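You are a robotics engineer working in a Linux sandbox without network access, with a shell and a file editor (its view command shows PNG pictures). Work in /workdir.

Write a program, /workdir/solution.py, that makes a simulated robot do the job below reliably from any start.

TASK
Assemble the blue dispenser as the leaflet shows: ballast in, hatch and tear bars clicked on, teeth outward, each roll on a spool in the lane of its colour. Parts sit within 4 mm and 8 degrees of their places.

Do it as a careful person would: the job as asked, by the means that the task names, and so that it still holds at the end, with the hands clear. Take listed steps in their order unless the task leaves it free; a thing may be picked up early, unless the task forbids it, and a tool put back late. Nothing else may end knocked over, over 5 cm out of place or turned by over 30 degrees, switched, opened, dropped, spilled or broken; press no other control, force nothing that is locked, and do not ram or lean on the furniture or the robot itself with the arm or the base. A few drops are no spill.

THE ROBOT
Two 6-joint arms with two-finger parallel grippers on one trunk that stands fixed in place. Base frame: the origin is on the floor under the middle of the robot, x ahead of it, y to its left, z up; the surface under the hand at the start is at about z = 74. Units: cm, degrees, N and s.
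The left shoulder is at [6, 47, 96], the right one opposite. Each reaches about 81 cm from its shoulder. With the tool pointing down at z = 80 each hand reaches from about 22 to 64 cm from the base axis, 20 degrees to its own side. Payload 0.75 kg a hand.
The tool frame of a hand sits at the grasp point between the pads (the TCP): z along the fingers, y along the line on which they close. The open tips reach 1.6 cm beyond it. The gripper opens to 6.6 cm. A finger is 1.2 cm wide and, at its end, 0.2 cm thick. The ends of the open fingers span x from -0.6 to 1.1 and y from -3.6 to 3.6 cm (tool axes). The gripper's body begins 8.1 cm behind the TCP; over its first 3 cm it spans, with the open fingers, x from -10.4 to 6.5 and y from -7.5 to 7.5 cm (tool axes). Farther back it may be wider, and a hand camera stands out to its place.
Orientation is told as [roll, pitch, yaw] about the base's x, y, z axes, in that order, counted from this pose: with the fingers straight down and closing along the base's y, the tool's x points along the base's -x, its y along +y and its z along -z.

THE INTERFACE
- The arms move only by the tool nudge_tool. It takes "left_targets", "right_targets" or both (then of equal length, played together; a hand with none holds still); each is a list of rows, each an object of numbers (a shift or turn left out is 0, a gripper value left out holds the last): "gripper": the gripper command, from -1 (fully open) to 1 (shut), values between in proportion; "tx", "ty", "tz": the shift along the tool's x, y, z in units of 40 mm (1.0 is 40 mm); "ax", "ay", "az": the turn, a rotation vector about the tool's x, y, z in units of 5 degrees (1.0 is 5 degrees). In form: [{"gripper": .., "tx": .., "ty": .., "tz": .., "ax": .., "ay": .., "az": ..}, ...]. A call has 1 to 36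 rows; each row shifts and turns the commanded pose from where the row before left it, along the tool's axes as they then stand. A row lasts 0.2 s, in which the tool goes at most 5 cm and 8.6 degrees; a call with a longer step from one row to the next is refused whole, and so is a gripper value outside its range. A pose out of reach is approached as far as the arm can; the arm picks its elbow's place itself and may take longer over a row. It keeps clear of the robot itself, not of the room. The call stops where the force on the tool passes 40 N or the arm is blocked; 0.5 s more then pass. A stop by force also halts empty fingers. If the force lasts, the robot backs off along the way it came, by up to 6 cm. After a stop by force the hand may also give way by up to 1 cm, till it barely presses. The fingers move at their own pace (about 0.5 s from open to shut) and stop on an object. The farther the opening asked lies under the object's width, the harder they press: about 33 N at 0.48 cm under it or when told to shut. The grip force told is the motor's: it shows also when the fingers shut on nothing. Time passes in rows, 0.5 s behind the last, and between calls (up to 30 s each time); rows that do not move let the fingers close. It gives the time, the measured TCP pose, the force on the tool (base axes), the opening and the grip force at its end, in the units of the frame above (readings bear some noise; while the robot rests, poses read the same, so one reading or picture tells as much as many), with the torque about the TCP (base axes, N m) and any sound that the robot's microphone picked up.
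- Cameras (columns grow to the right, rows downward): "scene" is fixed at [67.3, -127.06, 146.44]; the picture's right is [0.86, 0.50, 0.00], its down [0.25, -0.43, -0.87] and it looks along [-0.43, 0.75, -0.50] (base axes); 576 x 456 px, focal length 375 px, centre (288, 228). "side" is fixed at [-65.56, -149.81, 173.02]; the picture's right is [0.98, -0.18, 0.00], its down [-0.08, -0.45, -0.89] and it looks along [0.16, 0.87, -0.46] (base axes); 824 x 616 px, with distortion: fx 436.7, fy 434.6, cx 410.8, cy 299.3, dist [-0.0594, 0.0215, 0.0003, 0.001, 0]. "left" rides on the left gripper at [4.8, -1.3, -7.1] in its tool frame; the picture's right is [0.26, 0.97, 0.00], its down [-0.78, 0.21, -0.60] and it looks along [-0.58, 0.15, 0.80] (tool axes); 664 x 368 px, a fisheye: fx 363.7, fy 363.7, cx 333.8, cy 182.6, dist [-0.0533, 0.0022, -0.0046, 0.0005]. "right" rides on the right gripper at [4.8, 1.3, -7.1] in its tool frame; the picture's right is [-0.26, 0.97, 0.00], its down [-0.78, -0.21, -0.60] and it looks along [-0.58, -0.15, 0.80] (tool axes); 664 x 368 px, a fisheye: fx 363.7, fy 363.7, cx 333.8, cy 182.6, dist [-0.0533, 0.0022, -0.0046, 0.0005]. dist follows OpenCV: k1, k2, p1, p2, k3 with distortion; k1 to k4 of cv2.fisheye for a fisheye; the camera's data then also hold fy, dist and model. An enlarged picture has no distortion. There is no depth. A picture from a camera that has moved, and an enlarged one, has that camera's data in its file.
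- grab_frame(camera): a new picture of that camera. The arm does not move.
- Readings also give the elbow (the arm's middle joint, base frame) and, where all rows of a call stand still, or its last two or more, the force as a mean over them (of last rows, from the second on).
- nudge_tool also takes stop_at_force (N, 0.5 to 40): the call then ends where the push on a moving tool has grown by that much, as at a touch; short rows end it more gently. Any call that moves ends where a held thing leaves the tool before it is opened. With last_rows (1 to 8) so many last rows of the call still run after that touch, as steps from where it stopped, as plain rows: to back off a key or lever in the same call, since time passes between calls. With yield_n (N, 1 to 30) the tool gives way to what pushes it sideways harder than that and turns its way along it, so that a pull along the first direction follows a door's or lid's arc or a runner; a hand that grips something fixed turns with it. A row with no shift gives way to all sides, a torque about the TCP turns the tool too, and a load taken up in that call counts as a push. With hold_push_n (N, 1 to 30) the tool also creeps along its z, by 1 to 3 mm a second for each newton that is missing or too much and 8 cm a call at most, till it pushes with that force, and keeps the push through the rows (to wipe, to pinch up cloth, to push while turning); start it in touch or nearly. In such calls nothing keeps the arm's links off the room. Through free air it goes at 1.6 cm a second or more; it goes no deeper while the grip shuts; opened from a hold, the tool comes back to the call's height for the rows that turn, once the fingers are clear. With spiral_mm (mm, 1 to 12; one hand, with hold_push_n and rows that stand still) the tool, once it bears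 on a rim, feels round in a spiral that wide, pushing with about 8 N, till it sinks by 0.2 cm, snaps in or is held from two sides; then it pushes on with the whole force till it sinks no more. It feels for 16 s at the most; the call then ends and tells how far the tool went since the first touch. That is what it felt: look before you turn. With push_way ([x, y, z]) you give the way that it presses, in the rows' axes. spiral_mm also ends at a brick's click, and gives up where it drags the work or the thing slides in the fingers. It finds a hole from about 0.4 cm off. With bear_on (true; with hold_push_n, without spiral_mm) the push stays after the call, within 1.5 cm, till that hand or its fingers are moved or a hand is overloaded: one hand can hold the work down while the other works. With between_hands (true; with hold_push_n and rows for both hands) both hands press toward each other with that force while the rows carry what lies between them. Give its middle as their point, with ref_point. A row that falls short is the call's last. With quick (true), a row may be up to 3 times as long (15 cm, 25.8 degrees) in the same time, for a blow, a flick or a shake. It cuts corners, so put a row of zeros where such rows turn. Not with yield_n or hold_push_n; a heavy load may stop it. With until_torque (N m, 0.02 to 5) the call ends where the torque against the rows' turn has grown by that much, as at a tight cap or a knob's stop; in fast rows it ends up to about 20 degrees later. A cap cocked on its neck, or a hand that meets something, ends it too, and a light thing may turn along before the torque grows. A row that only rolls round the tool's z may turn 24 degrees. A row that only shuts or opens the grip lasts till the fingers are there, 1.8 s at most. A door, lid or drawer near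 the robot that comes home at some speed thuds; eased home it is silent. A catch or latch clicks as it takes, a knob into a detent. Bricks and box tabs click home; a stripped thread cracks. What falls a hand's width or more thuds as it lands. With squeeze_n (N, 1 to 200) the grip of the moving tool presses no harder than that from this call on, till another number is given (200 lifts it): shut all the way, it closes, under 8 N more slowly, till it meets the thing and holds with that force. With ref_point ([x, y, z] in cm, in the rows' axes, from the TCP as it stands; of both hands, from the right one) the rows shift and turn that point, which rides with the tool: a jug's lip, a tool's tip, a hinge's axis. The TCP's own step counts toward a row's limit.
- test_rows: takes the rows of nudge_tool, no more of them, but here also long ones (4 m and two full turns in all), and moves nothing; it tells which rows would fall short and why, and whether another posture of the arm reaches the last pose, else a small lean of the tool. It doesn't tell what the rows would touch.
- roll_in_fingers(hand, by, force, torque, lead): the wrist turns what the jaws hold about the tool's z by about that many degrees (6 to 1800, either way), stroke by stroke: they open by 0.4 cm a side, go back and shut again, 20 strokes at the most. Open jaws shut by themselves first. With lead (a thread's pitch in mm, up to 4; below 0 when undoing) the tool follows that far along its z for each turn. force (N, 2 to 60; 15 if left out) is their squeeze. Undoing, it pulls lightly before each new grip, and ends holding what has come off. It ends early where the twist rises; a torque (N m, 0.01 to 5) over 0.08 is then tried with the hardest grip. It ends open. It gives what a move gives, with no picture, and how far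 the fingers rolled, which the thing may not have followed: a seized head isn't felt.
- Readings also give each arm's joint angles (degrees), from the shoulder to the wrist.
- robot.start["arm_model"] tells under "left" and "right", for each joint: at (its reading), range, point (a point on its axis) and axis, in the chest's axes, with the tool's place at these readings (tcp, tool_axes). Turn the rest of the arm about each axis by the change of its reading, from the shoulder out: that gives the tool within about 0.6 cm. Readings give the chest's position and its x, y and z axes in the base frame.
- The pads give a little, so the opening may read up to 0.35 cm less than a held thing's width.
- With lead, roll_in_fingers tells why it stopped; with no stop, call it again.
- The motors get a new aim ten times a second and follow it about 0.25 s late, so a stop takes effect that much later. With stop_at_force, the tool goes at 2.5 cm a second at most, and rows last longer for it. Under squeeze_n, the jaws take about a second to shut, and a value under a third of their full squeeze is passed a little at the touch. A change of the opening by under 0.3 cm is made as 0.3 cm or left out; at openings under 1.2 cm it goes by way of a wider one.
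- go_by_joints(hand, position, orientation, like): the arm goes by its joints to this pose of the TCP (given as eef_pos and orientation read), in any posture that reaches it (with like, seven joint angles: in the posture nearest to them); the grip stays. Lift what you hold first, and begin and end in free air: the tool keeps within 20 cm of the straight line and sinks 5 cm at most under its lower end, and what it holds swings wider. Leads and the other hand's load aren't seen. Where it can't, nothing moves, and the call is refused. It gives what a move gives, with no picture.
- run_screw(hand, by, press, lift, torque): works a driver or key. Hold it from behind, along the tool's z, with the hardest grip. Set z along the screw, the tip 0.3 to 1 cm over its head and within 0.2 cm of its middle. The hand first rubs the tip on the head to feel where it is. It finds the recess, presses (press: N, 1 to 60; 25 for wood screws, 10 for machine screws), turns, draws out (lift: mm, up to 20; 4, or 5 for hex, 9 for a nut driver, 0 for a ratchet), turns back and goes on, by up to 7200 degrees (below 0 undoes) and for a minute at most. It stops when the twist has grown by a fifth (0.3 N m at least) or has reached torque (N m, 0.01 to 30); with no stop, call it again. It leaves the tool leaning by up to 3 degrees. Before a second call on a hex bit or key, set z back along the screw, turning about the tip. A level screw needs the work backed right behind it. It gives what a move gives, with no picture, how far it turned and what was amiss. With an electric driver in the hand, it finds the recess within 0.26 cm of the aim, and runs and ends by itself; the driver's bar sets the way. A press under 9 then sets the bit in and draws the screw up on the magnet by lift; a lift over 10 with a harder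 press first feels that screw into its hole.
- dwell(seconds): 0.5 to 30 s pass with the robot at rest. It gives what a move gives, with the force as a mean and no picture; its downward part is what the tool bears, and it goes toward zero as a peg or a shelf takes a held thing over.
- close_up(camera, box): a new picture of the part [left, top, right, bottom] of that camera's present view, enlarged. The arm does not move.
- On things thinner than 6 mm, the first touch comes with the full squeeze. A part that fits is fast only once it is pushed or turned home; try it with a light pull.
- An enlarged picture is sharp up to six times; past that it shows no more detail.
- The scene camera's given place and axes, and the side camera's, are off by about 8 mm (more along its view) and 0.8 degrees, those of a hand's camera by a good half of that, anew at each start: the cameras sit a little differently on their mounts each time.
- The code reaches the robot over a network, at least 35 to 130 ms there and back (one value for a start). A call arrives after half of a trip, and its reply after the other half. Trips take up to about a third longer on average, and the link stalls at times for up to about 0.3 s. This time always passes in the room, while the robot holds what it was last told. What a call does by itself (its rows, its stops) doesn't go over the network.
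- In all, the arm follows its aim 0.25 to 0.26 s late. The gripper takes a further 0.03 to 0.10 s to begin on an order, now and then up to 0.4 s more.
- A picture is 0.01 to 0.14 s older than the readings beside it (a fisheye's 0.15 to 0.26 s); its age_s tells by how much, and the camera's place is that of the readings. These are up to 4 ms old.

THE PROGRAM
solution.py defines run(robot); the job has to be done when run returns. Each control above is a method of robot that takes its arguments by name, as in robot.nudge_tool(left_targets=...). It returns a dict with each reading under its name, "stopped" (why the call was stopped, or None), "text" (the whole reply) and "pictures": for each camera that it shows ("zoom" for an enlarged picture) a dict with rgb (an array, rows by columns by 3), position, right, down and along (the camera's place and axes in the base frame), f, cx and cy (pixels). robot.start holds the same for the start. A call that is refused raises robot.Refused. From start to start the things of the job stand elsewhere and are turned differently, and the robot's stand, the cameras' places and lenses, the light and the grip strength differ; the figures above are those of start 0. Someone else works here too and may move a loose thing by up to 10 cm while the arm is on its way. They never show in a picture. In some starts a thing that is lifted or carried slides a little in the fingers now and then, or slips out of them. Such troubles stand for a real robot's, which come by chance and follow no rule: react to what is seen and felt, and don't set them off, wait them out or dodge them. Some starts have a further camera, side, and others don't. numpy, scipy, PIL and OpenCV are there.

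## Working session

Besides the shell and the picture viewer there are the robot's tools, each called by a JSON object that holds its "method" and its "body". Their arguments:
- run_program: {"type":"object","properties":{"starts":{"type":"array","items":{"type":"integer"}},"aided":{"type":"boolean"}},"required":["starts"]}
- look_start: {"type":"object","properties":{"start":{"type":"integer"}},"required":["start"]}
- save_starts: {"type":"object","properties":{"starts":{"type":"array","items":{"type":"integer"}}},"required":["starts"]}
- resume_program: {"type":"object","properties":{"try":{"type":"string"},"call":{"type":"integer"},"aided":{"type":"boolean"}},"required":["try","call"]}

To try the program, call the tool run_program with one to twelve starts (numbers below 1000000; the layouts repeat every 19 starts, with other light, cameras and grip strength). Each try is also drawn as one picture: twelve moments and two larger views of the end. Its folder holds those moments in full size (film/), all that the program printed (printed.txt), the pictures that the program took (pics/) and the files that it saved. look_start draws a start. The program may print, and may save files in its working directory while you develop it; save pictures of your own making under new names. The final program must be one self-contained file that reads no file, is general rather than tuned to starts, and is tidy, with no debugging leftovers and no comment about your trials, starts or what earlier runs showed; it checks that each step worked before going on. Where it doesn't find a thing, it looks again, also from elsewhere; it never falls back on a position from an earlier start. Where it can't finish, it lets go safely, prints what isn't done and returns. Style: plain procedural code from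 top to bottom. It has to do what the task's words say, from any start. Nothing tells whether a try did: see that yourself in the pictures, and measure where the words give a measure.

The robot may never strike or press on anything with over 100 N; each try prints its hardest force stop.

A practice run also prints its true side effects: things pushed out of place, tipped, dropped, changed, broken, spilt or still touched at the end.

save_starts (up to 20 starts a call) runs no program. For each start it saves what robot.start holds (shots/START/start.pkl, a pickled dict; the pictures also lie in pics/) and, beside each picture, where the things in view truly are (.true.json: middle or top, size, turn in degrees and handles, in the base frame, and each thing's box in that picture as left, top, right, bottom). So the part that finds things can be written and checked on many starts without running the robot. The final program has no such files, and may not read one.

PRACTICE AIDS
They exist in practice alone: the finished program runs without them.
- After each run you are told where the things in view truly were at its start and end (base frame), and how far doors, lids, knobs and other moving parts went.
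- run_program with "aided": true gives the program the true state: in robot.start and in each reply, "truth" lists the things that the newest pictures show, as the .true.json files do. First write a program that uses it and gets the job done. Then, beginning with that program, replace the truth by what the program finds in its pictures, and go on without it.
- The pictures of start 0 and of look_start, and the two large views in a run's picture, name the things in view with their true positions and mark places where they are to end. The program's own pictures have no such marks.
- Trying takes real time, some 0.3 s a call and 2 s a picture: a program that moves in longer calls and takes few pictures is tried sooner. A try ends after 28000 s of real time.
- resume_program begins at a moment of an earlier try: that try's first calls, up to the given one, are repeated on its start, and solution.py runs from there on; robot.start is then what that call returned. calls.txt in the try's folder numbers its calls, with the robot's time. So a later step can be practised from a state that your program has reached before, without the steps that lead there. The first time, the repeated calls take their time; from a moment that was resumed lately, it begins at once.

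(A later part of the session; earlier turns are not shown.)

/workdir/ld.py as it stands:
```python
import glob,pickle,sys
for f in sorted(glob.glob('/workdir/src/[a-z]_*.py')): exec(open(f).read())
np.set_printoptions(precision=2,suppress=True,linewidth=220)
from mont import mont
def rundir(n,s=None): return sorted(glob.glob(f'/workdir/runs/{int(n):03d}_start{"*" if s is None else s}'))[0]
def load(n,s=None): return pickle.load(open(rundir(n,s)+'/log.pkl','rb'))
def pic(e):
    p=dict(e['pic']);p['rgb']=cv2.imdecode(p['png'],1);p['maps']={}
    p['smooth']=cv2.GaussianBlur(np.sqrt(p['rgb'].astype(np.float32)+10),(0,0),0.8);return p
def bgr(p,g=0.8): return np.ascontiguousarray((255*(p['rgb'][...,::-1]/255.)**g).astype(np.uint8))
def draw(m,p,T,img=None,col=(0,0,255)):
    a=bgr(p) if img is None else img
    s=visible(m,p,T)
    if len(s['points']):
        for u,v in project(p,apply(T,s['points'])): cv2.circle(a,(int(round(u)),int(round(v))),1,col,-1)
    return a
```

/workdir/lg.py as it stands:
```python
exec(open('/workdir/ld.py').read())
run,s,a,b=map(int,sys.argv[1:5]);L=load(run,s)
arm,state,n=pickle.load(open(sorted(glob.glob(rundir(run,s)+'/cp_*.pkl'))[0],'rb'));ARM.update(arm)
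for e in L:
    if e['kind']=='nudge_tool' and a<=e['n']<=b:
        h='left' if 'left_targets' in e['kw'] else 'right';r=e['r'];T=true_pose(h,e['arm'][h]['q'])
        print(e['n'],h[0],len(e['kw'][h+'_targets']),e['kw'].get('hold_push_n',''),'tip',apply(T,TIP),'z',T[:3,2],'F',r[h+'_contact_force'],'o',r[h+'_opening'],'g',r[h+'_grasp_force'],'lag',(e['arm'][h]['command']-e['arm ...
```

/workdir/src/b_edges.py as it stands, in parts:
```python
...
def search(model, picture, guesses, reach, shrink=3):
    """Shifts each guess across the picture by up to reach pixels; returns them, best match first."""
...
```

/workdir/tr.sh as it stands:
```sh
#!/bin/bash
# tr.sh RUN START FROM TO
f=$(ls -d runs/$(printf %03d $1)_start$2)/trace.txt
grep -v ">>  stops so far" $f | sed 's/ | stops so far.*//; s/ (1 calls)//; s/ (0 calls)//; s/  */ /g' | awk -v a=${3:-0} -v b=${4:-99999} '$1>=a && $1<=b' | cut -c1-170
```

View /workdir/v/a.png

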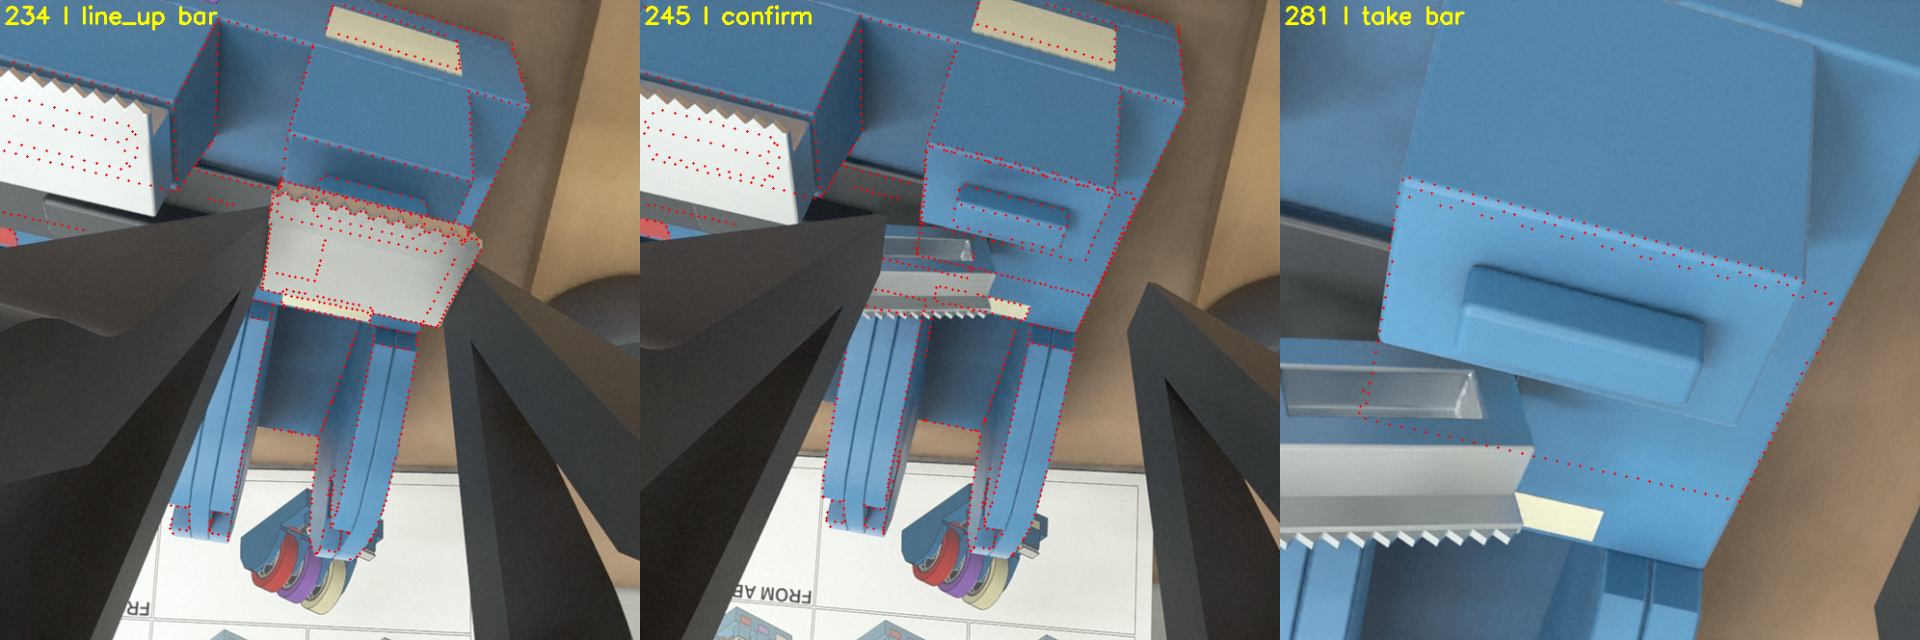

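```bash
cd /workdir && cat > ck.py <<'E'
import glob,re,sys
n=0;ok=[]
for run in sys.argv[1:]:
  for d in sorted(glob.glob(f'runs/{int(run):03d}_start*')):
    try: T=open(d+'/trace.txt').read().split('\n')
    except: continue
    kind=None;last=''
    i=0
    while i<len(T):
        l=T[i]
        m=re.search(r'line_up (\w+)',l)
        if m: kind=m.group(1)
        if re.search(r'(see_seat|peek) \[',l): last=l
        if kind in('bar','hatch') and re.search(r'wiggle|dip -0.05',l):
            j=i;out=[]
            while 'let_go' not in T[j] and 'line_up' not in T[j] and '!!' not in T[j] and 'recover' not in T[j] and j<len(T)-1:
                m=re.search(r'(wiggle|dip|press|bear_down \d+).*?\[(.*?)\]',T[j])
                if 'snap' in T[j]: out.append('SNAP')
                elif m and not m.group(1).endswith(' 6'): out.append(m.group(1)[0]+'['+' '.join(m.group(2).split())+']')
                j+=1
            n+=1
            s=' '.join(out);b=' '.join(re.search(r'\[(.*?)\]',last).group(1).split())
            if 'w[' in s or s.count('b[')>1 or 'SNAP' not in s: print(d[5:],T[i].split()[0],kind,'['+b+']',s)
            else: ok.append((kind,[float(x) for x in b.split()],[float(x) for x in out[0][2:-1].split()]))
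            i=j;kind=None
        else: i+=1
import numpy as np
np.set_printoptions(precision=2,suppress=True)
for k in('bar','hatch'):
    a=np.array([o[1]+o[2] for o in ok if o[0]==k]);print(k,len(a),a.mean(0),a.std(0),np.abs(a).max(0))
E
python3 ck.py 27 28 29 31 32
```

```text
027_start22 171 hatch [0.04 0.06 1.05] w[-0. 0.07 0.27] d[-0. 0.07 0.27] p[-0. 0.07 0.27] SNAP b[0.04 0.06 0.12]
027_start22 257 bar [0.01 0.04 0.88] d[-0.02 0.03 0.16] p[-0.02 0.06 0.15] b[-0.02 0.09 0.13] SNAP b[-0.01 0.09 0.02]
027_start25 147 bar [-0.05 0.03 1.09] w[0.07 0.07 0.16] d[0.07 0.07 0.16] p[0.06 0.07 0.16] b[0.05 0.07 0.06] b[0.06 0.1 0.05] b[0.06 0.12 0.05]
027_start25 301 bar [0.09 0.03 0.99] w[0.08 0.05 0.06] d[0.08 0.05 0.06] p[0.07 0.08 0.05] SNAP b[0.04 0.06 -0.12]
027_start26 180 bar [-0.02 0.05 1.09] w[-0.06 0.07 0.14] d[-0.06 0.07 0.14] p[-0.06 0.07 0.14] SNAP b[-0.04 0.07 0.03]
027_start26 382 bar [-0.03 0.04 0.94] w[0.06 0.04 0.13] d[0.06 0.04 0.13] p[0.06 0.04 0.16] SNAP b[0.01 0.04 0.04]
027_start29 272 bar [-0.03 0.08 1.14] w[0.27 -0.02 0.04] d[0.27 -0.02 0.04] p[0.32 0.03 0.03] SNAP b[0.33 -0.04 -0.07]
027_start31 164 bar [0.09 -0.02 0.96] w[-0.01 0.04 0.11] d[-0.01 0.04 0.11] p[-0.04 0.05 0.1] SNAP b[-0.05 0.05 -0.06]
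027_start32 120 hatch [-0. 0.06 0.72] w[0.09 0.02 0.31] w[0.08 -0.03 0.31] d[0.08 -0.03 0.31] p[0.09 0. 0.31] SNAP b[0.13 0.02 0.14]
027_start32 185 bar [-0.01 0.06 1.19] d[-0.02 0.05 0.16] p[-0.01 0.04 0.17] b[0.04 0.05 0.12] b[0.05 0.04 0.14] b[0.06 0.04 0.14]
027_start32 314 bar [0.08 0.01 1.11] w[0.06 -0.01 0.14] d[0.06 -0.01 0.14] p[0.07 -0. 0.14] SNAP b[0.07 -0.01 -0.08]
027_start33 145 hatch [-0.06 0.02 0.91] w[0.01 0. 0.29] d[0.01 0. 0.29] p[0.01 -0.01 0.29] SNAP b[0.08 -0.02 0.14]
031_start42 175 hatch [-0. -0.06 0.77] d[-0.09 0.01 0.21] p[-0.1 0.02 0.18] b[-0.15 0.07 0.08] SNAP b[-0.2 0.11 -0.03]
032_start39 122 hatch [0.02 -0.04 0.77] d[0.04 -0.03 0.27] p[0.03 -0.03 0.27] b[-0.03 0.03 0.18] SNAP b[-0.05 0.05 0.12]
032_start39 236 bar [0.02 0.06 1.15] w[0.12 0.42 0.61] w[0.25 0.66 0.59] d[0.25 0.66 0.59] p[0.25 0.65 0.59] b[0.21 0.52 0.59] b[0.18 0.52 0.35] b[0.1 -0.02 -0.2]
032_start40 230 bar [-0. 0.06 1.18] w[-0.06 0.06 0.31] w[-0.29 0.12 0.31] d[-0.29 0.12 0.31] p[-0.29 0.12 0.31] SNAP b[-0.3 0.14 0.14]
032_start45 154 hatch [-0.03 0.02 0.93] w[0.1 0.1 0.18] d[0.1 0.1 0.18] p[0.1 0.1 0.19] SNAP b[0.09 0.11 0.09]
032_start45 236 bar [-0.05 0.04 0.87] w[0.22 0.14 0.67] w[0.46 -0.01 0.61] d[0.46 -0.01 0.61] p[0.45 -0.01 0.61] b[0.45 -0.02 0.56] b[0.31 -0.25 0.32] b[0.3 -0.28 0.37]
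032_start45 256 bar [0.01 -0.05 1.06] w[0.41 -0.2 0.52] w[0.58 -0.41 0.34] d[0.58 -0.41 0.34] p[0.57 -0.41 0.35] b[0.58 -0.43 0.41] b[0.57 -0.44 0.45] b[0.56 -0.47 0.49]
032_start45 283 bar [-0.04 -0.02 1.11] d[-0.05 -0.15 -0.03] p[0.21 -0.12 -0.7] b[0.62 -0.11 -0.71] b[0.86 -0.12 -0.58] b[0.87 -0.12 -0.58]
032_start45 417 bar [-0.06 -0.05 0.97] w[-0.06 0. 0.11] d[-0.06 0. 0.11] p[-0.07 0.01 0.11] SNAP b[-0.06 0.01 -0.05]
032_start47 110 hatch [0.02 -0.02 0.99] w[0.04 0.06 0.29] d[0.04 0.06 0.29] p[0.04 0.05 0.29] SNAP b[0.04 0.02 0.18]
032_start50 172 bar [-0.05 -0.01 1.04] w[-0.05 0.01 0.18] d[-0.05 0.01 0.18] p[-0.05 0.01 0.18] SNAP b[-0.06 -0.01 0.01]
032_start51 152 hatch [0.01 0.05 0.86] w[0.16 0.01 0.3] d[0.16 0.01 0.3] p[0.16 0.01 0.3] SNAP b[0.17 -0.01 0.17]
032_start51 178 bar [0.01 -0. 1.22] w[0.02 0.02 0.35] w[0.11 0.06 0.29] d[0.11 0.06 0.29] p[0.1 0.07 0.29] SNAP b[0.06 0.06 0.16]
032_start51 243 bar [0.01 -0.02 1.12] w[0.14 0.05 0.16] d[0.14 0.05 0.16] p[0.14 0.05 0.16] SNAP b[0.12 0.01 -0.02]
032_start52 190 bar [0.03 0.05 0.82] w[0.03 0.04 0.14] d[0.03 0.04 0.14] p[0.01 0.06 0.11] SNAP b[0.01 0.02 0.02]
032_start52 267 bar [-0.04 -0.05 0.98] d[-0.13 -0. 0.3] p[-0.15 0.08 -0.02] b[-0.24 0.14 -0.08] SNAP b[-0.26 0.14 -0.4]
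032_start53 164 bar [0.01 -0.08 1.09] w[-0.06 -0.06 0.16] d[-0.06 -0.06 0.16] p[-0.07 -0.06 0.16] SNAP b[-0.05 -0.07 -0.01]
032_start53 217 bar [0.02 0.02 0.81] w[-0.06 -0.05 0.15] d[-0.06 -0.05 0.15] p[-0.07 -0.06 0.15] SNAP b[-0.09 -0.06 -0.02]
032_start56 130 hatch [0.1 0.02 0.93] d[0.01 -0.01 0.29] p[0.01 -0.01 0.28] b[-0.03 0.03 0.18] SNAP b[-0.08 0.05 0.12]
032_start56 162 bar [0.04 -0.02 1.11] w[0.01 0.05 0.17] d[0.01 0.05 0.17] p[0.01 0.06 0.17] SNAP b[-0.02 0.07 -0.]
032_start57 270 bar [0.08 0.04 1.02] w[0.04 0.03 0.12] d[0.04 0.03 0.12] p[0.05 0.02 0.11] SNAP b[0. 0.06 -0.03]
032_start74 220 bar [-0.03 0.02 1.05] w[0.05 -0.08 0.3] w[0.06 -0.09 0.28] d[0.06 -0.09 0.28] p[0.06 -0.09 0.28] b[0.05 -0.11 0.26] b[0.05 -0.12 0.3] b[0.03 -0.14 0.3]
bar 47 [ 0.    0.01  1.01 -0.01  0.02  0.18] [0.04 0.04 0.09 0.05 0.04 0.05] [0.09 0.08 1.27 0.17 0.11 0.28]
hatch 14 [-0.    0.02  0.86  0.02  0.04  0.24] [0.03 0.04 0.08 0.05 0.03 0.04] [0.05 0.09 0.99 0.09 0.1  0.29]
```

```bash
cd /workdir && ./tr.sh 32 45 160 300 | grep -v "settle\|CHECK\|before" | head -100 | cut -c1-130
```

```text
 160 fit body q=0.75 [-0.04 -0.02 0.09 0.03 0.14 0.11]
 160 see_seat [0.03 0.11 0.01] ang 2.0
 160 fit hatch q=0.90 [-0.02 0.01 0.02 -0.02 0.07 -0.09]
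 160 fit hatch q=0.87 [-0.08 -0.07 0.21 1.03 0.73 -0.24]
 160 ===== fit_bar real 825 clock 380.7
 160 plan (1.84 (0.88 right w3.4/t14 0) place 2)
 160 take bar (0.88 right w3.4/t14 0)
 163 fit bar q=0.78 [-0.1 0.12 -0.05 0.08 -0.31 -1.79]
 163 fit bar q=0.33 [ 0.43 -0.05 -0.07 0.03 0.04 -1.65]
 167 seize 3.36 (4 calls)
 168 >> stopped in row 6 (right hand): the held thing left the tool; the commanded pose is now the measured one stopped in row 6 (
 168 !! take the bar slipped out of the fingers
 168 recover
 168 take_survey .
 202 inspect bar .
 206 inspect bar [ 31.6 -15.36] -> [('bar', array([ 33.7, -16.4, 75.3, 74.1, -114.2, -61.9]), np.True_)] (4 calls)
 206 take_stock body[53,5] roll[38,34] roll[63,-37] roll[57,34] spool[42,20] spool[52,21] spool[35,-4] board[42,20] hatch[48,5] ba
 206 plan (36.90 (3.35 right w1.1/t89! 0) pass ([39.9 0.4 87.4] [0. 0. 0.] w3.4/t0))
 206 take bar (3.35 right w1.1/t89! 0)
 208 fit bar q=0.66 [ 0.26 0.23 -0.52 4.18 1.21 2.36]
 213 seize 1.01 (5 calls)
 215 fit bar q=0.60 [ 0.01 -0.32 0.08 1.11 0.47 -6.42]
 215 fit bar q=0.63 [ 0.01 -0.08 -0.17 1.95 -2.38 -0.73]
 215 fit bar q=0.63 [ 0.01 -0.08 -0.17 1.95 -2.41 -0.68]
 215 fit bar q=0.61 [ 0.05 -0.09 -0.1 2. -18.47 -0.47]
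 215 fit bar q=0.66 [-0. -0.07 -0.17 2.23 18.91 -0.36]
 215 plan (33.16 (0 right w1.1/t88! None) pass ([ 34.7 -10.1 82.3] [0. 0. 0.] w3.4/t0))
 215 pass_over bar [ 34.7 -10.1 82.3] [0. 0. 0.] w3.4/t0
 217 fit bar q=0.78 [-0.02 -0. 0.05 -0.04 -2.85 -0.05]
 217 fit bar q=0.78 [-0.02 -0.08 0.04 2.09 -2.89 -0.72]
 219 fit bar q=0.44 [-0.07 -0.15 0.49 -0.98 1.9 2.22]
 219 fit bar q=0.45 [-0.07 -0.22 0.09 -0.08 1.53 1.66]
 225 seize 3.36 (6 calls)
 228 fit bar q=0.49 [-0.16 0.01 -0.24 0.77 2.83 0.05]
 228 fit bar q=0.46 [-0.03 -0. 0.08 0.84 0.39 -0.22]
 228 fit bar q=0.70 [-0.3 0. -0.16 1.34 -1.1 0.3 ]
 229 plan (-7.45 (0 left w3.4/t18 None) place 1)
 229 line_up bar body [ 0. -9.5 7. ] 1.00
 231 fit bar q=0.72 [ 0.06 0.01 -0.09 0.22 0.71 -0.71]
 231 fit body q=0.75 [ 0.06 -0.05 0.05 -0.18 0.2 -0.1 ]
 231 see_seat [0.15 0.03 3.1 ] ang 1.2
 234 fit bar q=0.65 [-0.02 0. 0.02 0.54 -0.17 -0.42]
 234 fit body q=0.74 [-0.01 0.01 0.07 -0.13 0.1 -0.03]
 234 see_seat [-0.05 0.04 0.87] ang 0.4
 236 wiggle [0.22 0.14 0.67] ang 0.7
 237 wiggle [ 0.46 -0.01 0.61] ang 1.1
 237 dip -0.05: [ 0.46 -0.01 0.61] ang 1.1 (3 calls)
 238 press 4/6 [ 0.45 -0.01 0.61] ang 1.1 F [-1.6, -1.7, 7.4]
 239 bear_down 20 [ 0.45 -0.02 0.56] ang 3.7 F [7.0, -14.0, 20.9] 
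 240 bear_down 27 [ 0.31 -0.25 0.32] ang 5.2 F [6.2, -14.5, 29.9] 
 241 >> stopped in row 7 (left hand): the force on the tool passed its limit at 40 N (the readings are from after the stop); the c
 241 bear_down 32 [ 0.3 -0.28 0.37] ang 6.2 F [-5.1, 6.2, 1.1] 
 242 bear_down 6 [ 0.31 -0.29 0.39] ang 7.2 F [5.0, -9.2, 9.9] 
 244 fit bar q=0.59 [-0.1 0.01 -0.14 -0.65 -3.91 0.22]
 244 fit bar q=0.67 [-0.14 0.05 -0.09 -2.02 -5.08 -0.46]
 244 plan (-7.34 (0 left w3.4/t14 None) place 1)
 244 line_up bar body [ 0. -9.5 7. ] 1.00
 246 fit bar q=0.77 [ 0.06 0.01 -0.1 -0.73 1.08 0.01]
 246 fit body q=0.71 [-0.03 0.02 0.04 -0.14 -0.02 0.03]
 246 see_seat [0.17 0.08 2.9 ] ang 1.9
 254 fit bar q=0.69 [-0.01 0.01 0.01 -0.6 0.12 0.13]
 254 fit body q=0.72 [ 0.04 -0.03 0.08 -0.16 0.16 -0.08]
 254 see_seat [ 0.01 -0.05 1.06] ang 0.2
 256 wiggle [ 0.41 -0.2 0.52] ang 0.6
 257 wiggle [ 0.58 -0.41 0.34] ang 0.9
 257 dip -0.05: [ 0.58 -0.41 0.34] ang 0.9 (3 calls)
 258 press 4/6 [ 0.57 -0.41 0.35] ang 0.9 F [1.5, -6.7, 7.4]
 259 bear_down 20 [ 0.58 -0.43 0.41] ang 3.4 F [5.4, -14.0, 22.2] 
 260 bear_down 27 [ 0.57 -0.44 0.45] ang 5.1 F [6.2, -15.5, 31.0] 
 261 >> stopped in row 8 (left hand): the force on the tool passed its limit at 40 N (the readings are from after the stop); the c
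 261 bear_down 32 [ 0.56 -0.47 0.49] ang 6.1 F [-5.2, 5.0, 0.3] 
 262 bear_down 6 [ 0.56 -0.47 0.51] ang 7.1 F [5.3, -10.0, 10.7] 
 264 fit bar q=0.60 [-0.06 0.01 0.03 -0.39 -1.46 0.18]
 264 fit bar q=0.72 [-0.64 0.03 -0.04 -1.09 33.07 -0.77]
 264 plan (-7.00 (0 left w3.4/t48 None) place 2)
 264 line_up bar body [ 5.6 -9.5 7. ] 1.00
 266 fit bar q=0.78 [-0.06 0. 0.1 -0.2 0.97 0.18]
 266 fit body q=0.70 [-0.06 -0.08 0.04 -0.19 0.04 -0.08]
 266 see_seat [0.26 0.25 3.01] ang 1.6
 271 fit bar q=0.82 [-0.07 0.01 0.1 -0.26 1.6 0.2 ]
 271 fit body q=0.65 [ 0.01 0.02 0.03 -0.31 0.32 0.2 ]
 271 fit body q=0.65 [-0.01 0.03 0.04 -0.18 0.44 0.22]
 271 see_seat [-0.05 0.11 0.78] ang 1.3
 278 fit bar q=0.59 [-0.02 0.01 0.03 -0.27 0.39 0.19]
 278 fit bar q=0.65 [-0.22 -0. 0.31 0.02 5.58 0.51]
 278 fit bar q=0.77 [-0.1 -0. 0.1 0.09 1.97 0.52]
 278 fit body q=0.63 [ 0.02 0.01 0.03 -0.25 0.19 0.03]
 278 fit body q=0.63 [ 0.02 0.01 0.03 -0.26 0.18 0.03]
 278 see_seat [0.04 0.3 0.5 ] ang 22.2
 282 fit bar q=0.78 [ 0. -0.01 -0. -0.33 -0.35 -0.18]
 282 fit body q=0.53 [-0.01 -0.07 0.01 -0.06 -0.06 -0.22]
 282 fit body q=0.58 [-0.01 -0.06 0.04 0.04 0.13 -0.21]
 282 see_seat [-0.04 -0.02 1.11] ang 1.1
 283 dip -0.05: [-0.05 -0.15 -0.03] ang 1.1
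 284 press 4/6 [ 0.21 -0.12 -0.7 ] ang 1.3 F [-6.1, 13.7, 10.7]
 285 bear_down 20 [ 0.62 -0.11 -0.71] ang 3.4 F [-6.7, 17.5, 24.2] 
 286 >> left hand out of reach, approached as far as the arm can: row 7 (row 7: the arm would meet the robot's body; short by 0.0 
 286 bear_down 27 [ 0.86 -0.12 -0.58] ang 5.2 F [-6.2, 16.8, 32.2] 
 287 >> left hand out of reach, approached as far as the arm can: row 1 (row 1: the arm would meet the robot's body; short by 0.0 
 287 bear_down 32 [ 0.87 -0.12 -0.58] ang 5.2 F [-7.2, 19.0, 32.5] 
```

```bash
cd /workdir && python3 lg.py 32 45 233 238 | cut -c1-160; python3 lg.py 32 45 253 258 | cut -c1-160; python3 pv.py 32 -S 45 -n 234,244,254,264,271,278,282,290 -c 4 -s 480; cat pv.py
```

```text
233 l 2  tip [43.5   4.66 82.07] z [ 0.31  0.01 -0.95] F [0.4, -0.9, 3.4] o 3.36 g 30.2 lag [ 0.1  0.6  0.4  0.8 -0.1 -0.7]
235 l 5  tip [43.55  4.57 81.89] z [ 0.31  0.01 -0.95] F [-3.2, 1.2, 11.6] o 3.36 g 30.6 lag [ 0.2  1.2  0.7  0.9 -0.9 -0.6]
236 l 19  tip [43.61  4.4  81.87] z [ 0.32  0.01 -0.95] F [2.2, -7.2, 14.4] o 3.36 g 29.8 lag [ 0.2  0.9  1.1  0.8 -0.8 -0.6]
237 l 19  tip [43.47  4.16 81.81] z [ 0.32 -0.   -0.95] F [-0.5, -5.4, 11.1] o 3.36 g 29.7 lag [ 0.4  0.9  1.   1.  -0.5 -0.7]
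238 l 6 4 tip [43.47  4.17 81.81] z [ 0.32 -0.   -0.95] F [-1.6, -1.7, 7.4] o 3.36 g 29.7 lag [ 0.4  0.9  1.   1.  -0.4 -0.7]
253 l 6  tip [43.4   4.6  82.08] z [ 0.25 -0.01 -0.97] F [0.5, -0.1, 2.7] o 3.36 g 30.1 lag [-0.1  0.8  0.5  0.  -0.5 -0.2]
255 l 6  tip [43.39  4.45 81.59] z [ 0.26 -0.01 -0.97] F [-1.0, 1.3, 10.4] o 3.36 g 29.7 lag [ 0.1  1.3  0.8 -0.3 -1.1  0. ]
256 l 19  tip [43.26  4.19 81.54] z [ 0.25 -0.01 -0.97] F [2.1, -5.4, 13.7] o 3.36 g 30.5 lag [ 0.2  1.1  1.1  0.1 -1.  -0.2]
257 l 19  tip [43.06  4.01 81.36] z [ 0.25 -0.02 -0.97] F [3.1, -9.4, 13.0] o 3.36 g 30.0 lag [ 0.4  1.   0.9  0.2 -0.6 -0.2]
258 l 6 4 tip [43.06  4.02 81.37] z [ 0.25 -0.02 -0.97] F [1.5, -6.7, 7.4] o 3.36 g 29.5 lag [ 0.4  1.1  0.9  0.2 -0.6 -0.2]
8
exec(open('/workdir/ld.py').read())
import argparse
p=argparse.ArgumentParser();p.add_argument('run');p.add_argument('-t',default='');p.add_argument('-n',default='');p.add_argument('-S',default=None);p.add_argument('-c',type=int,default=4);p.add_argument('-s',type=int,default=400);p.add_argument('-o',default='v/a.png');p.add_argument('-g',type=float,default=.75)
a=p.parse_args();L=load(a.run,a.S);ims=[]
def want(n):
    if not a.n: return True
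    for w in a.n.split(','):
        lo,hi=(w.split('-')*2)[:2]
        if int(lo)<=n<=int(hi): return True
for e in L:
    if e['kind']=='pic' and any(t in str(e['tag']) for t in a.t.split(',')) and want(e['n']):
        P=pic(e);im=bgr(P,a.g)
        for kind,T in {k:T for (k,T),_ in sorted(zip(e.get('fits',[]),e.get('priors',[])),key=lambda x:x[1][2])}.items(): draw(MODELS[kind],P,inv(P['camera'])@T,im)
        cv2.putText(im,'%d %s %s'%(e['n'],P['hand'][0],e['tag']),(4,24),0,.8,(0,255,255),2);ims.append(im)
mont(ims,a.o,a.c,a.s);print(len(ims))
```

View /workdir/v/a.png

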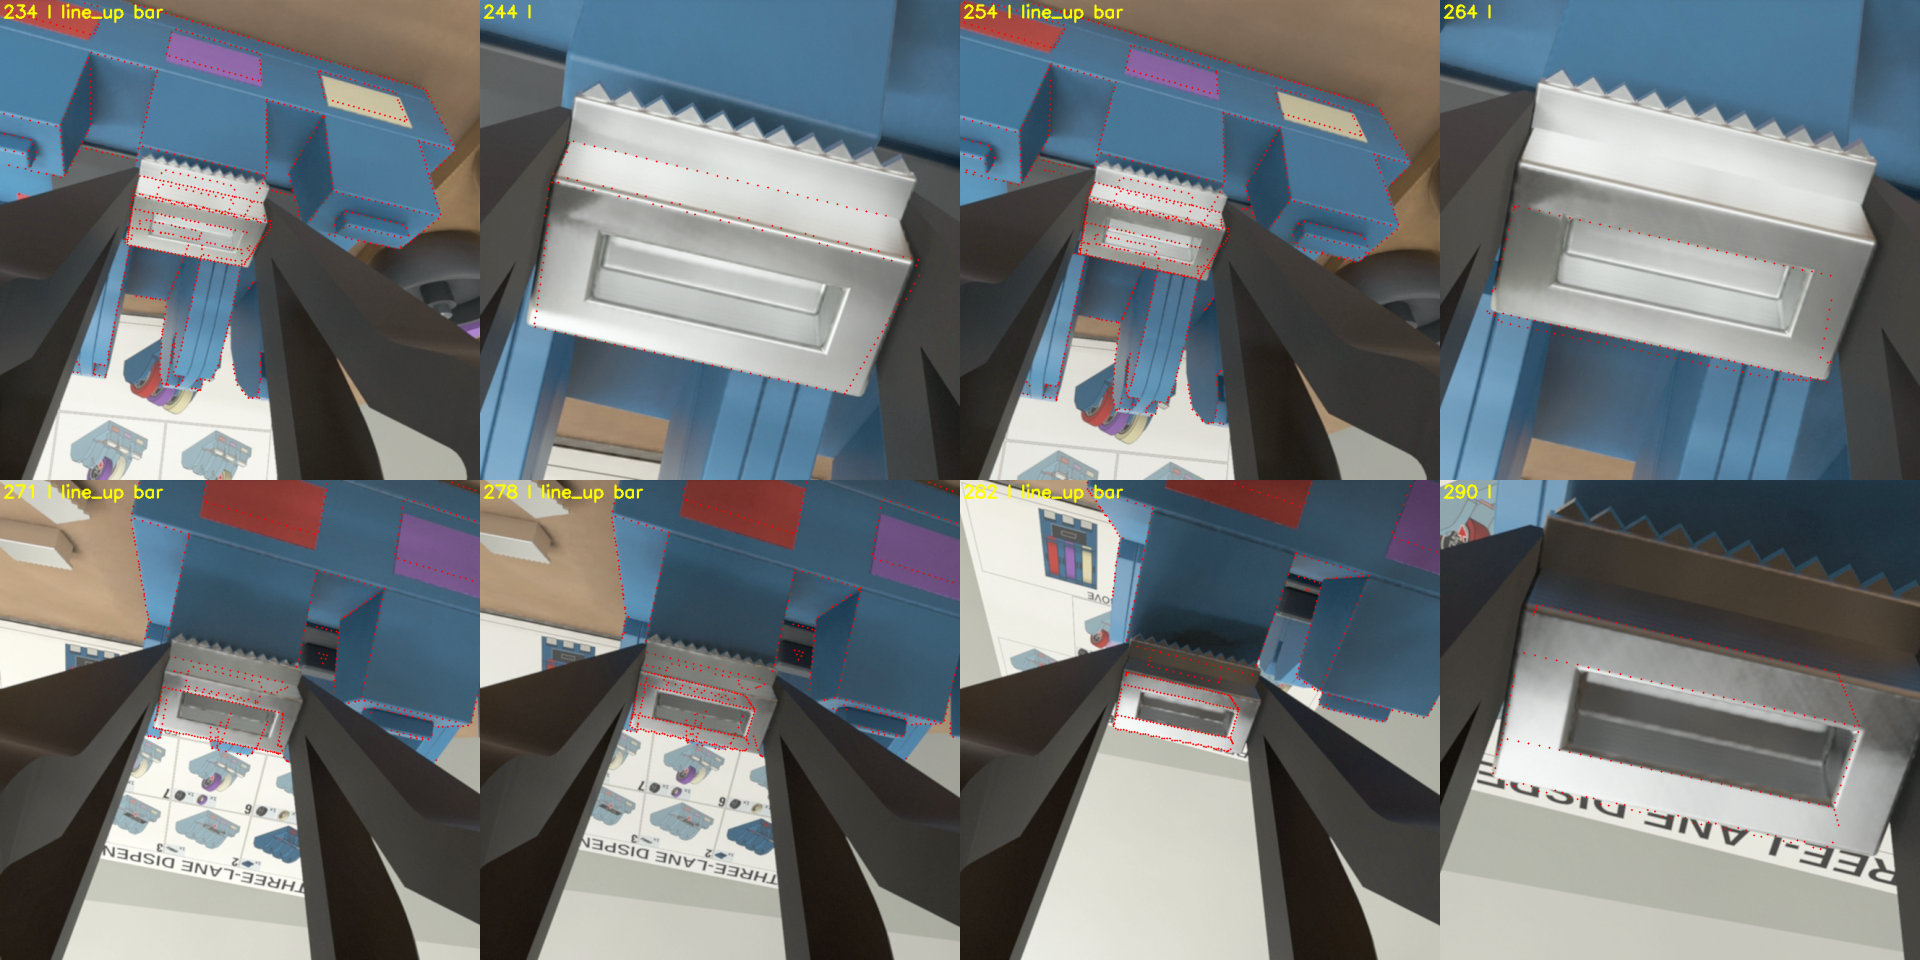

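```bash
cd /workdir && cat src/e_look.py; grep -n "bar" src/b_edges.py; grep -n "^def " src/b_edges.py
```

```text
# ---------------------------------------------------------------- close looks at known things

ON_TOP = np.array([0.5, 0.5, 0.12, 0.4, 0.4, 5])     # how far a thing may be from where it is expected
UNSETTLED = np.array([0.3, 0.3, 0.3, 4, 4, 4])
TUMBLED = np.array([0.5, 0.5, 0.9, 9, 9, 6])
IN_HAND = np.array([0.3, 0.06, 0.3, 2, 6, 2])        # this one in the axes of the fingertips
SURE = 0.45                                          # the least share of matching edges in a fit that can be trusted


def screened(picture, things):
    """The picture, knowing that these things hide what lies behind them."""
    screens = [(inv(where(thing)) @ picture["camera"], MODELS[thing["kind"]]["planes"]) for thing in things]
    return dict(picture, screens=picture["screens"] + screens)


def among_others(picture, thing):
    """The picture, knowing what may stand before a thing."""
    line = np.linspace(picture["camera"][:3, 3], where(thing)[:3, 3], 8)
    return screened(picture, [other for other in STATE["things"] if other is not thing and other["kind"] != "board"
                              and norm(line - where(other)[:3, 3], axis=1).min() < 16])


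def refine(kind, T, picture, spread, frame=None):
    """Fits a thing that may have gone from T by about spread, along and about the axes of a frame.
    Returns the match and its pose."""
    model, to_camera = MODELS[kind], inv(picture["camera"])
    T, frame = to_camera @ T, to_camera @ (pose(T[:3, 3]) if frame is None else frame)
    reaches = (12, 9, 7, 5, 4, 3, 4) if picture["f"] / norm(T[:3, 3]) > 20 else (4, 3, 3, 2)
    starts = [*explore(model, picture, T, spread, frame)[:5:2], np.zeros(6)]
    fits = [fit(model, picture, T, spread, reaches, frame, six) for six in starts]
    quality, found = max(fits, key=lambda pair: pair[0] - 0.012 * norm(to_six(inv(frame) @ pair[1] @ inv(T) @ frame) / spread) ** 2)
    return quality, picture["camera"] @ found


def move(thing, T):
    """Notes a standing thing's new place; the parts that sit in the body go with it."""
    thing["T"] = T if thing.get("fallen") else slid(thing["T"], T)
    for part in STATE["things"] if thing["kind"] == "body" else ():
        if "seat" in part:
            part["T"] = thing["T"] @ part["seat"]


def see_standing(thing, picture):
    """The pose of a standing thing as this picture shows it."""
    kind, picture, spread = thing["kind"], among_others(picture, thing), UNSETTLED if thing.get("fallen") else ON_TOP
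    guesses = [thing["T"]] + [turned(thing["T"], 180)] * (kind == "bar" and not thing.get("fallen"))
    fits = [refine(kind, T, picture, spread) for T in guesses]
    if best_fit(fits)[0] < SURE + 0.2:
        fits += [refine(kind, T, picture, spread * (2.5, 2.5, 1, 1, 1, 2.5)) for T in guesses]
    if best_fit(fits)[0] < SURE + 0.1:
        fits += [refine(kind, pose(shift) @ thing["T"], picture, spread * (1, 1, 2, 1, 1, 1)) for shift in circle(1.0, 0, 6)]
    quality, T = best_fit(fits)
    if quality < SURE:
        if kind != "body":
            forget(thing)
        raise Trouble("the %s is not where it was" % kind)
    move(thing, T)
    return T


def squared(thing):
    """How a held thing lies in the tool frame when the pads bear flat on it."""
    T, hold = thing["in_hand"], thing["hold"]
    line = T[:3, hold["axis"]]
    T = pose(TIP, Rotation.align_vectors([(0, np.sign(line[1]), 0)], [line])[0].as_matrix()) @ pose(-TIP) @ T
    return pose((0, -apply(T, hold["point"])[1], 0)) @ T


def held_shape(thing):
    return "pinched " * (thing["kind"] in ("roll", "reel") and thing["hold"]["axis"] == 1) + thing["kind"]


def see_held(thing, picture=None):
    """Measures how a thing lies in the fingers, between which it may have slid or swung."""
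    hand, kind = thing["hand"], held_shape(thing)
    picture, tips = among_others(picture or close_view(hand, outline(thing)), thing), tool(hand) @ pose(TIP)
    fits = [refine(kind, where(thing), picture, UNSETTLED, tips)] if thing["hold"]["rough"] else []
    thing["in_hand"] = squared(thing)
    fits.append(refine(kind, where(thing), picture, IN_HAND, tips))
    for swing in (0, 20, -20, 45, -45, 70, -70):
        if best_fit(fits)[0] < SURE + (0.2 if abs(swing) < 30 else 0):
            T = tips @ pose(axes=turn("y", swing)) @ inv(tips) @ where(thing)
            fits.append(refine(kind, T, picture, 2 * IN_HAND, tips))
    quality, T = best_fit(fits)
    if quality < SURE - 0.1:
        raise Trouble("the %s cannot be made out in the fingers" % kind)
    thing["in_hand"] = inv(tool(hand)) @ T
120:def bar_shape():
141:MODELS = {"body": body_shape(), "bar": bar_shape(),
4:def box(x0, x1, y0, y1, z0, z1):
8:def slab(x0, x1, outline):
12:def loop(points):
16:def circle(radius, z, count=48):
20:def faces(solid):
25:def shape(solids, lines=(), rounded=(), step=0.2):
53:def thinned(model, keep):
57:def hidden(planes, points, eye, grazing=0.0):
69:def fingers(opening, length, margin=0.0):
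77:def finger_planes(opening):
84:def body_shape():
106:def tube(inner, outer, z0, z1, count=16):
111:def round_shape(circles, rounded, drums):
120:def bar_shape():
130:def board_shape():
158:def project(picture, points):
170:def prepared(hand, picture):
178:def wide_view(hand):
182:def close_view(hand, points, margin=15):
194:def in_sight(picture, points):
204:def visible(model, picture, T):
229:def edge_pixels(model, picture, T):
235:def nearest_edges(model, picture, T, reach):
252:def fit(model, picture, T, spread, reaches=(12, 9, 7, 5, 4, 3, 3), frame=None, six=np.zeros(6)):
274:def best_fit(fits):
278:def edge_maps(picture, shrink):
293:def directions(along):
297:def search(model, picture, guesses, reach, shrink=3):
317:def explore(model, picture, T, spread, frame):
```

```bash
cd /workdir && sed -n '20,66p;118,130p;204,340p' src/b_edges.py; python3 pv.py 32 -S 45 -n 203-228 -c 4 -s 480
```

```text
def faces(solid):
    planes = ConvexHull(np.array(solid, float)).equations
    return planes[np.unique(planes.round(4), axis=0, return_index=True)[1]]


def shape(solids, lines=(), rounded=(), step=0.2):
    """Points along the edges of solids and along drawn lines; rounded solids only hide what is behind."""
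    planes = [faces(solid) for solid in solids]
    edges = [(a, b, True) for a, b in lines]
    for solid, own in zip(solids, planes):
        touching = np.abs(np.array(solid) @ own[:, :3].T + own[:, 3]) < 1e-3
        for i, j in itertools.combinations(range(len(solid)), 2):
            shared = own[touching[i] & touching[j], :3]
            if len(shared) == 2 and shared[0] @ shared[1] < 0.85:
                edges.append((solid[i], solid[j], False))
    points, ways, drawn = [], [], []
    for a, b, is_line in edges:
        a, b = np.array(a, float), np.array(b, float)
        count = max(1, int(norm(b - a) / step))
        points += [a + (b - a) * (k + 0.5) / count for k in range(count)]
        ways += [(b - a) / norm(b - a)] * count
        drawn += [is_line] * count
    points, ways = np.array(points), np.array(ways)
    u = np.cross(ways, [0.31, 0.57, 0.76])
    u /= norm(u, axis=1, keepdims=True)
    filled = np.zeros(len(points))
    for a in np.arange(24) * np.pi / 12 if solids else ():
        probe = points + 0.02 * (np.cos(a) * u + np.sin(a) * np.cross(ways, u))
        filled += np.any([(probe @ own[:, :3].T + own[:, 3]).max(1) < 0 for own in planes], axis=0)
    real = np.array(drawn) | ((np.abs(filled - 12) > 1.5) & (filled < 22))
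    return {"points": points[real], "ways": ways[real], "planes": planes + [faces(solid) for solid in rounded]}


def thinned(model, keep):
    return dict(model, points=model["points"][keep], ways=model["ways"][keep])


def hidden(planes, points, eye, grazing=0.0):
    """Which points have a solid before them, or within that angle (in radians) of their line of sight."""
    result = np.zeros(len(points), bool)
    rays = eye - points
    cones = grazing * norm(rays, axis=1, keepdims=True)
    for own in planes:
        outside, rate = points @ own[:, :3].T + own[:, 3] + 0.03, rays @ own[:, :3].T - cones
        along = -outside / np.where(np.abs(rate) < 1e-9, 1e-9, rate)
        result |= np.where(rate < 0, along, 0).max(1).clip(0) < np.where(rate >= 0, along, 1).min(1).clip(None, 1)
    return result


def bar_shape():
    teeth = [(0.1505 * (i - 11), -1.395 if i % 2 else -1.245, 1.11) for i in range(23)]
    block = box(-1.695, 1.695, -0.785, 0.785, 0, 1.11)
    model = shape([block, box(-1.695, 1.695, -1.23, -0.785, 0.91, 1.11)], list(zip(teeth, teeth[1:])), step=0.1)
    x, y, z = model["points"].T
    x[(np.abs(x) > 1.69) & (y > -0.785) & (z > 1.1)] *= 0.977      # the block's ends are bevelled
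    return dict(thinned(model, np.abs(y + 1.23) > 1e-3),
                from_afar=shape([block, box(-1.695, 1.695, -1.32, -0.785, 0.91, 1.11)], step=0.15))


def board_shape():
def visible(model, picture, T):
    """The edge points that show in the picture, spread evenly over it."""
    eye = inv(T)[:3, 3]
    if picture["f"] / norm(eye) < 20:
        model = model.get("from_afar", model)
    for radius, z0, z1 in model.get("drums", ()):
        if norm(eye[:2]) > radius + 0.5:
            spread = np.degrees(np.arccos(radius / norm(eye[:2])))
            sides = [turn("z", heading(eye) + side * spread) @ (radius, 0, z)
                     for side in (-1, 1) for z in np.arange(z0, z1, 0.1)]
            model = dict(model, points=np.vstack([model["points"], sides]),
                         ways=np.vstack([model["ways"], [(0, 0, 1)] * len(sides)]))
    seen = in_sight(picture, apply(T, model["points"]))
    seen[seen] = ~hidden(model["planes"], model["points"][seen], eye, 0.05)
    model = thinned(model, seen)
    if not seen.any():
        return model
    if model.get("squashed"):
        tape = norm(model["points"][:, :2], axis=1, keepdims=True) > 3.8
        model["points"] = np.where(tape, apply(SQUASH, model["points"]), model["points"] + (0, PLAY, 0))
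    pixels = project(picture, apply(T, model["points"]))
    spacing = np.clip(np.ptp(pixels, axis=0).max() / 70, 1, 7)
    return thinned(model, np.unique((pixels // spacing) @ (1, 1e4), return_index=True)[1])


def edge_pixels(model, picture, T):
    pixels = project(picture, apply(T, model["points"]))
    along = project(picture, apply(T, model["points"] + 0.01 * model["ways"])) - pixels
    return pixels, along / (norm(along, axis=-1, keepdims=True) + 1e-9)


def nearest_edges(model, picture, T, reach):
    """For each model point the image edge beside it: its pixel, its normal and its strength."""
    pixels, along = edge_pixels(model, picture, T)
    normal, steps = np.c_[-along[:, 1], along[:, 0]], np.arange(-reach - 2, reach + 3)
    profile = 0
    for shift in range(-2, 3):
        at = ((pixels + shift * along)[:, None] + steps[None, :, None] * normal[:, None]).astype(np.float32)
        profile = profile + cv2.remap(picture["smooth"], at[..., 0], at[..., 1], cv2.INTER_LINEAR,
                                      borderMode=cv2.BORDER_REPLICATE) / 5
    slope = norm(profile[:, 2:] - profile[:, :-2], axis=2)
    before, here, after = slope[:, :-2], slope[:, 1:-1], slope[:, 2:]
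    strength = np.where((here >= before) & (here > after) & (here > 0.15), np.minimum(here / 0.8, 1), 0)
    offset = steps[2:-2] + (0.5 * (before - after) / np.minimum(before - 2 * here + after, -1e-6)).clip(-1, 1)
    best = np.arange(len(pixels)), (strength * np.exp(-0.5 * (steps[2:-2] / (0.6 * reach)) ** 2)).argmax(1)
    return pixels + normal * offset[best][:, None], normal, strength[best]


def fit(model, picture, T, spread, reaches=(12, 9, 7, 5, 4, 3, 3), frame=None, six=np.zeros(6)):
    """Draws the pose T (camera axes) onto the picture's edges. It may go by about spread along and about
    the axes of a frame, beginning at six. Returns the share of edge points that match, and the pose."""
    frame = T if frame is None else frame
    within, prior = inv(frame) @ T, np.diag(4 / np.square(spread))
    for reach in reaches:
        seen = visible(model, picture, frame @ from_six(six) @ within)
        if len(seen["points"]) < 12:
            return 0.0, T
        found, normal, strength = nearest_edges(seen, picture, frame @ from_six(six) @ within, reach)

        def misses(at):
            return ((found - project(picture, apply(frame @ from_six(at) @ within, seen["points"]))) * normal).sum(-1)

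        for _ in range(3):
            miss, *nudged = misses(six + 1e-3 * np.eye(7, 6, -1))
            slopes, weight = (miss - nudged).T / 1e-3, strength / (1 + (miss / (0.25 * reach)) ** 2) ** 2
            six = six + np.linalg.solve(slopes.T @ (slopes * weight[:, None]) + prior,
                                        slopes.T @ (weight * miss) - prior @ six)
    return np.mean(strength * (np.abs(misses(six)) < 0.4 * reaches[-1])), frame @ from_six(six) @ within


def best_fit(fits):
    return max(fits, key=lambda pair: pair[0])


def edge_maps(picture, shrink):
    """How strongly an edge of each of eight directions passes through each pixel of a shrunk picture."""
    if shrink not in picture["maps"]:
        small = cv2.resize(picture["smooth"], None, fx=1 / shrink, fy=1 / shrink, interpolation=cv2.INTER_AREA)
        gx, gy = cv2.Sobel(small, cv2.CV_32F, 1, 0) / 4, cv2.Sobel(small, cv2.CV_32F, 0, 1) / 4
        maps = []
        for angle in np.arange(8, dtype=np.float32) * np.float32(np.pi / 8):
            across = norm(gx * np.cos(angle) + gy * np.sin(angle), axis=2)
            along = norm(gy * np.cos(angle) - gx * np.sin(angle), axis=2)
            edge = np.clip(across - 1.5 * along - 0.1, 0, 0.6) / 0.6
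            maps.append(cv2.GaussianBlur(edge, (0, 0), 1.2) - cv2.GaussianBlur(edge, (0, 0), 6))
        picture["maps"][shrink] = np.array(maps)
    return picture["maps"][shrink]


def directions(along):
    return np.round(np.arctan2(along[..., 0], -along[..., 1]) / (np.pi / 8)).astype(int) % 8


def search(model, picture, guesses, reach, shrink=3):
    """Shifts each guess across the picture by up to reach pixels; returns them, best match first."""
    reach = max(1, int(reach / shrink))
    maps = np.pad(edge_maps(picture, shrink), ((0, 0), (reach + 1,) * 2, (reach + 1,) * 2))
    sample = thinned(model, np.random.default_rng(0).permutation(len(model["points"]))[:750])
    results = []
    for T in guesses:
        seen = visible(sample, picture, T)
        if len(seen["points"]) < 12:
            continue
        pixels, along = edge_pixels(seen, picture, T)
        bins, corners = directions(along), np.round((pixels + 0.5) / shrink + 0.5).astype(int)
        score = sum(maps[b, v:v + 2 * reach + 1, u:u + 2 * reach + 1] for b, (u, v) in zip(bins, corners))
        dv, du = (np.array(np.unravel_index(score.argmax(), score.shape)) - reach) * shrink
        middle = apply(T, seen["points"]).mean(0)
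        shift = np.array([du, dv, 0]) * middle[2] / picture["f"]
        results.append((score.max() / (len(bins) + 20), pose(shift) @ T))
    return [T for _, T in sorted(results, key=lambda result: -result[0])]


def explore(model, picture, T, spread, frame):
    """Scatters poses round T and lets the best ones climb on to the picture's edges.
    Returns their shifts and turns in the frame, best match first."""
    random, seen = STATE["random"], visible(model, picture, T)
    if len(seen["points"]) < 12:
        return np.zeros((1, 6))
    seen = thinned(seen, random.permutation(len(seen["points"]))[:130])
    size = np.ptp(project(picture, apply(T, seen["points"])), axis=0).max()

    def scores(sixes, coarseness):
        shrink = int(np.clip(coarseness * size / 500, 1, coarseness))
        maps = edge_maps(picture, shrink)
        pixels, along = edge_pixels(seen, picture, frame @ from_six(sixes.reshape(-1, 6)) @ inv(frame) @ T)
        at = (pixels / shrink).astype(int)
        u, v = np.moveaxis(at.clip(0, np.array(maps.shape[:0:-1]) - 1), -1, 0)
        return (maps[directions(along), v, u] * (u == at[..., 0]) * (v == at[..., 1])).sum(1).reshape(sixes.shape[:-1])

    sixes = random.normal(size=(1500, 6)) * spread * random.uniform(0, 1.6, (1500, 1))
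    sixes = sixes[np.argsort(-scores(sixes, 10))]
    for keep, coarseness, step in ((20, 10, 0.3), (16, 6, 0.2), (12, 6, 0.12), (8, 3, 0.08), (6, 3, 0.04)):
        tries = sixes[:keep, None] + random.normal(size=(keep, 50, 6)) * spread * step * np.linspace(0, 1.3, 50)[:, None]
        marks = scores(tries, coarseness)
        sixes = tries[np.arange(keep), marks.argmax(1)][np.argsort(-marks.max(1))]
    return sixes
7
```

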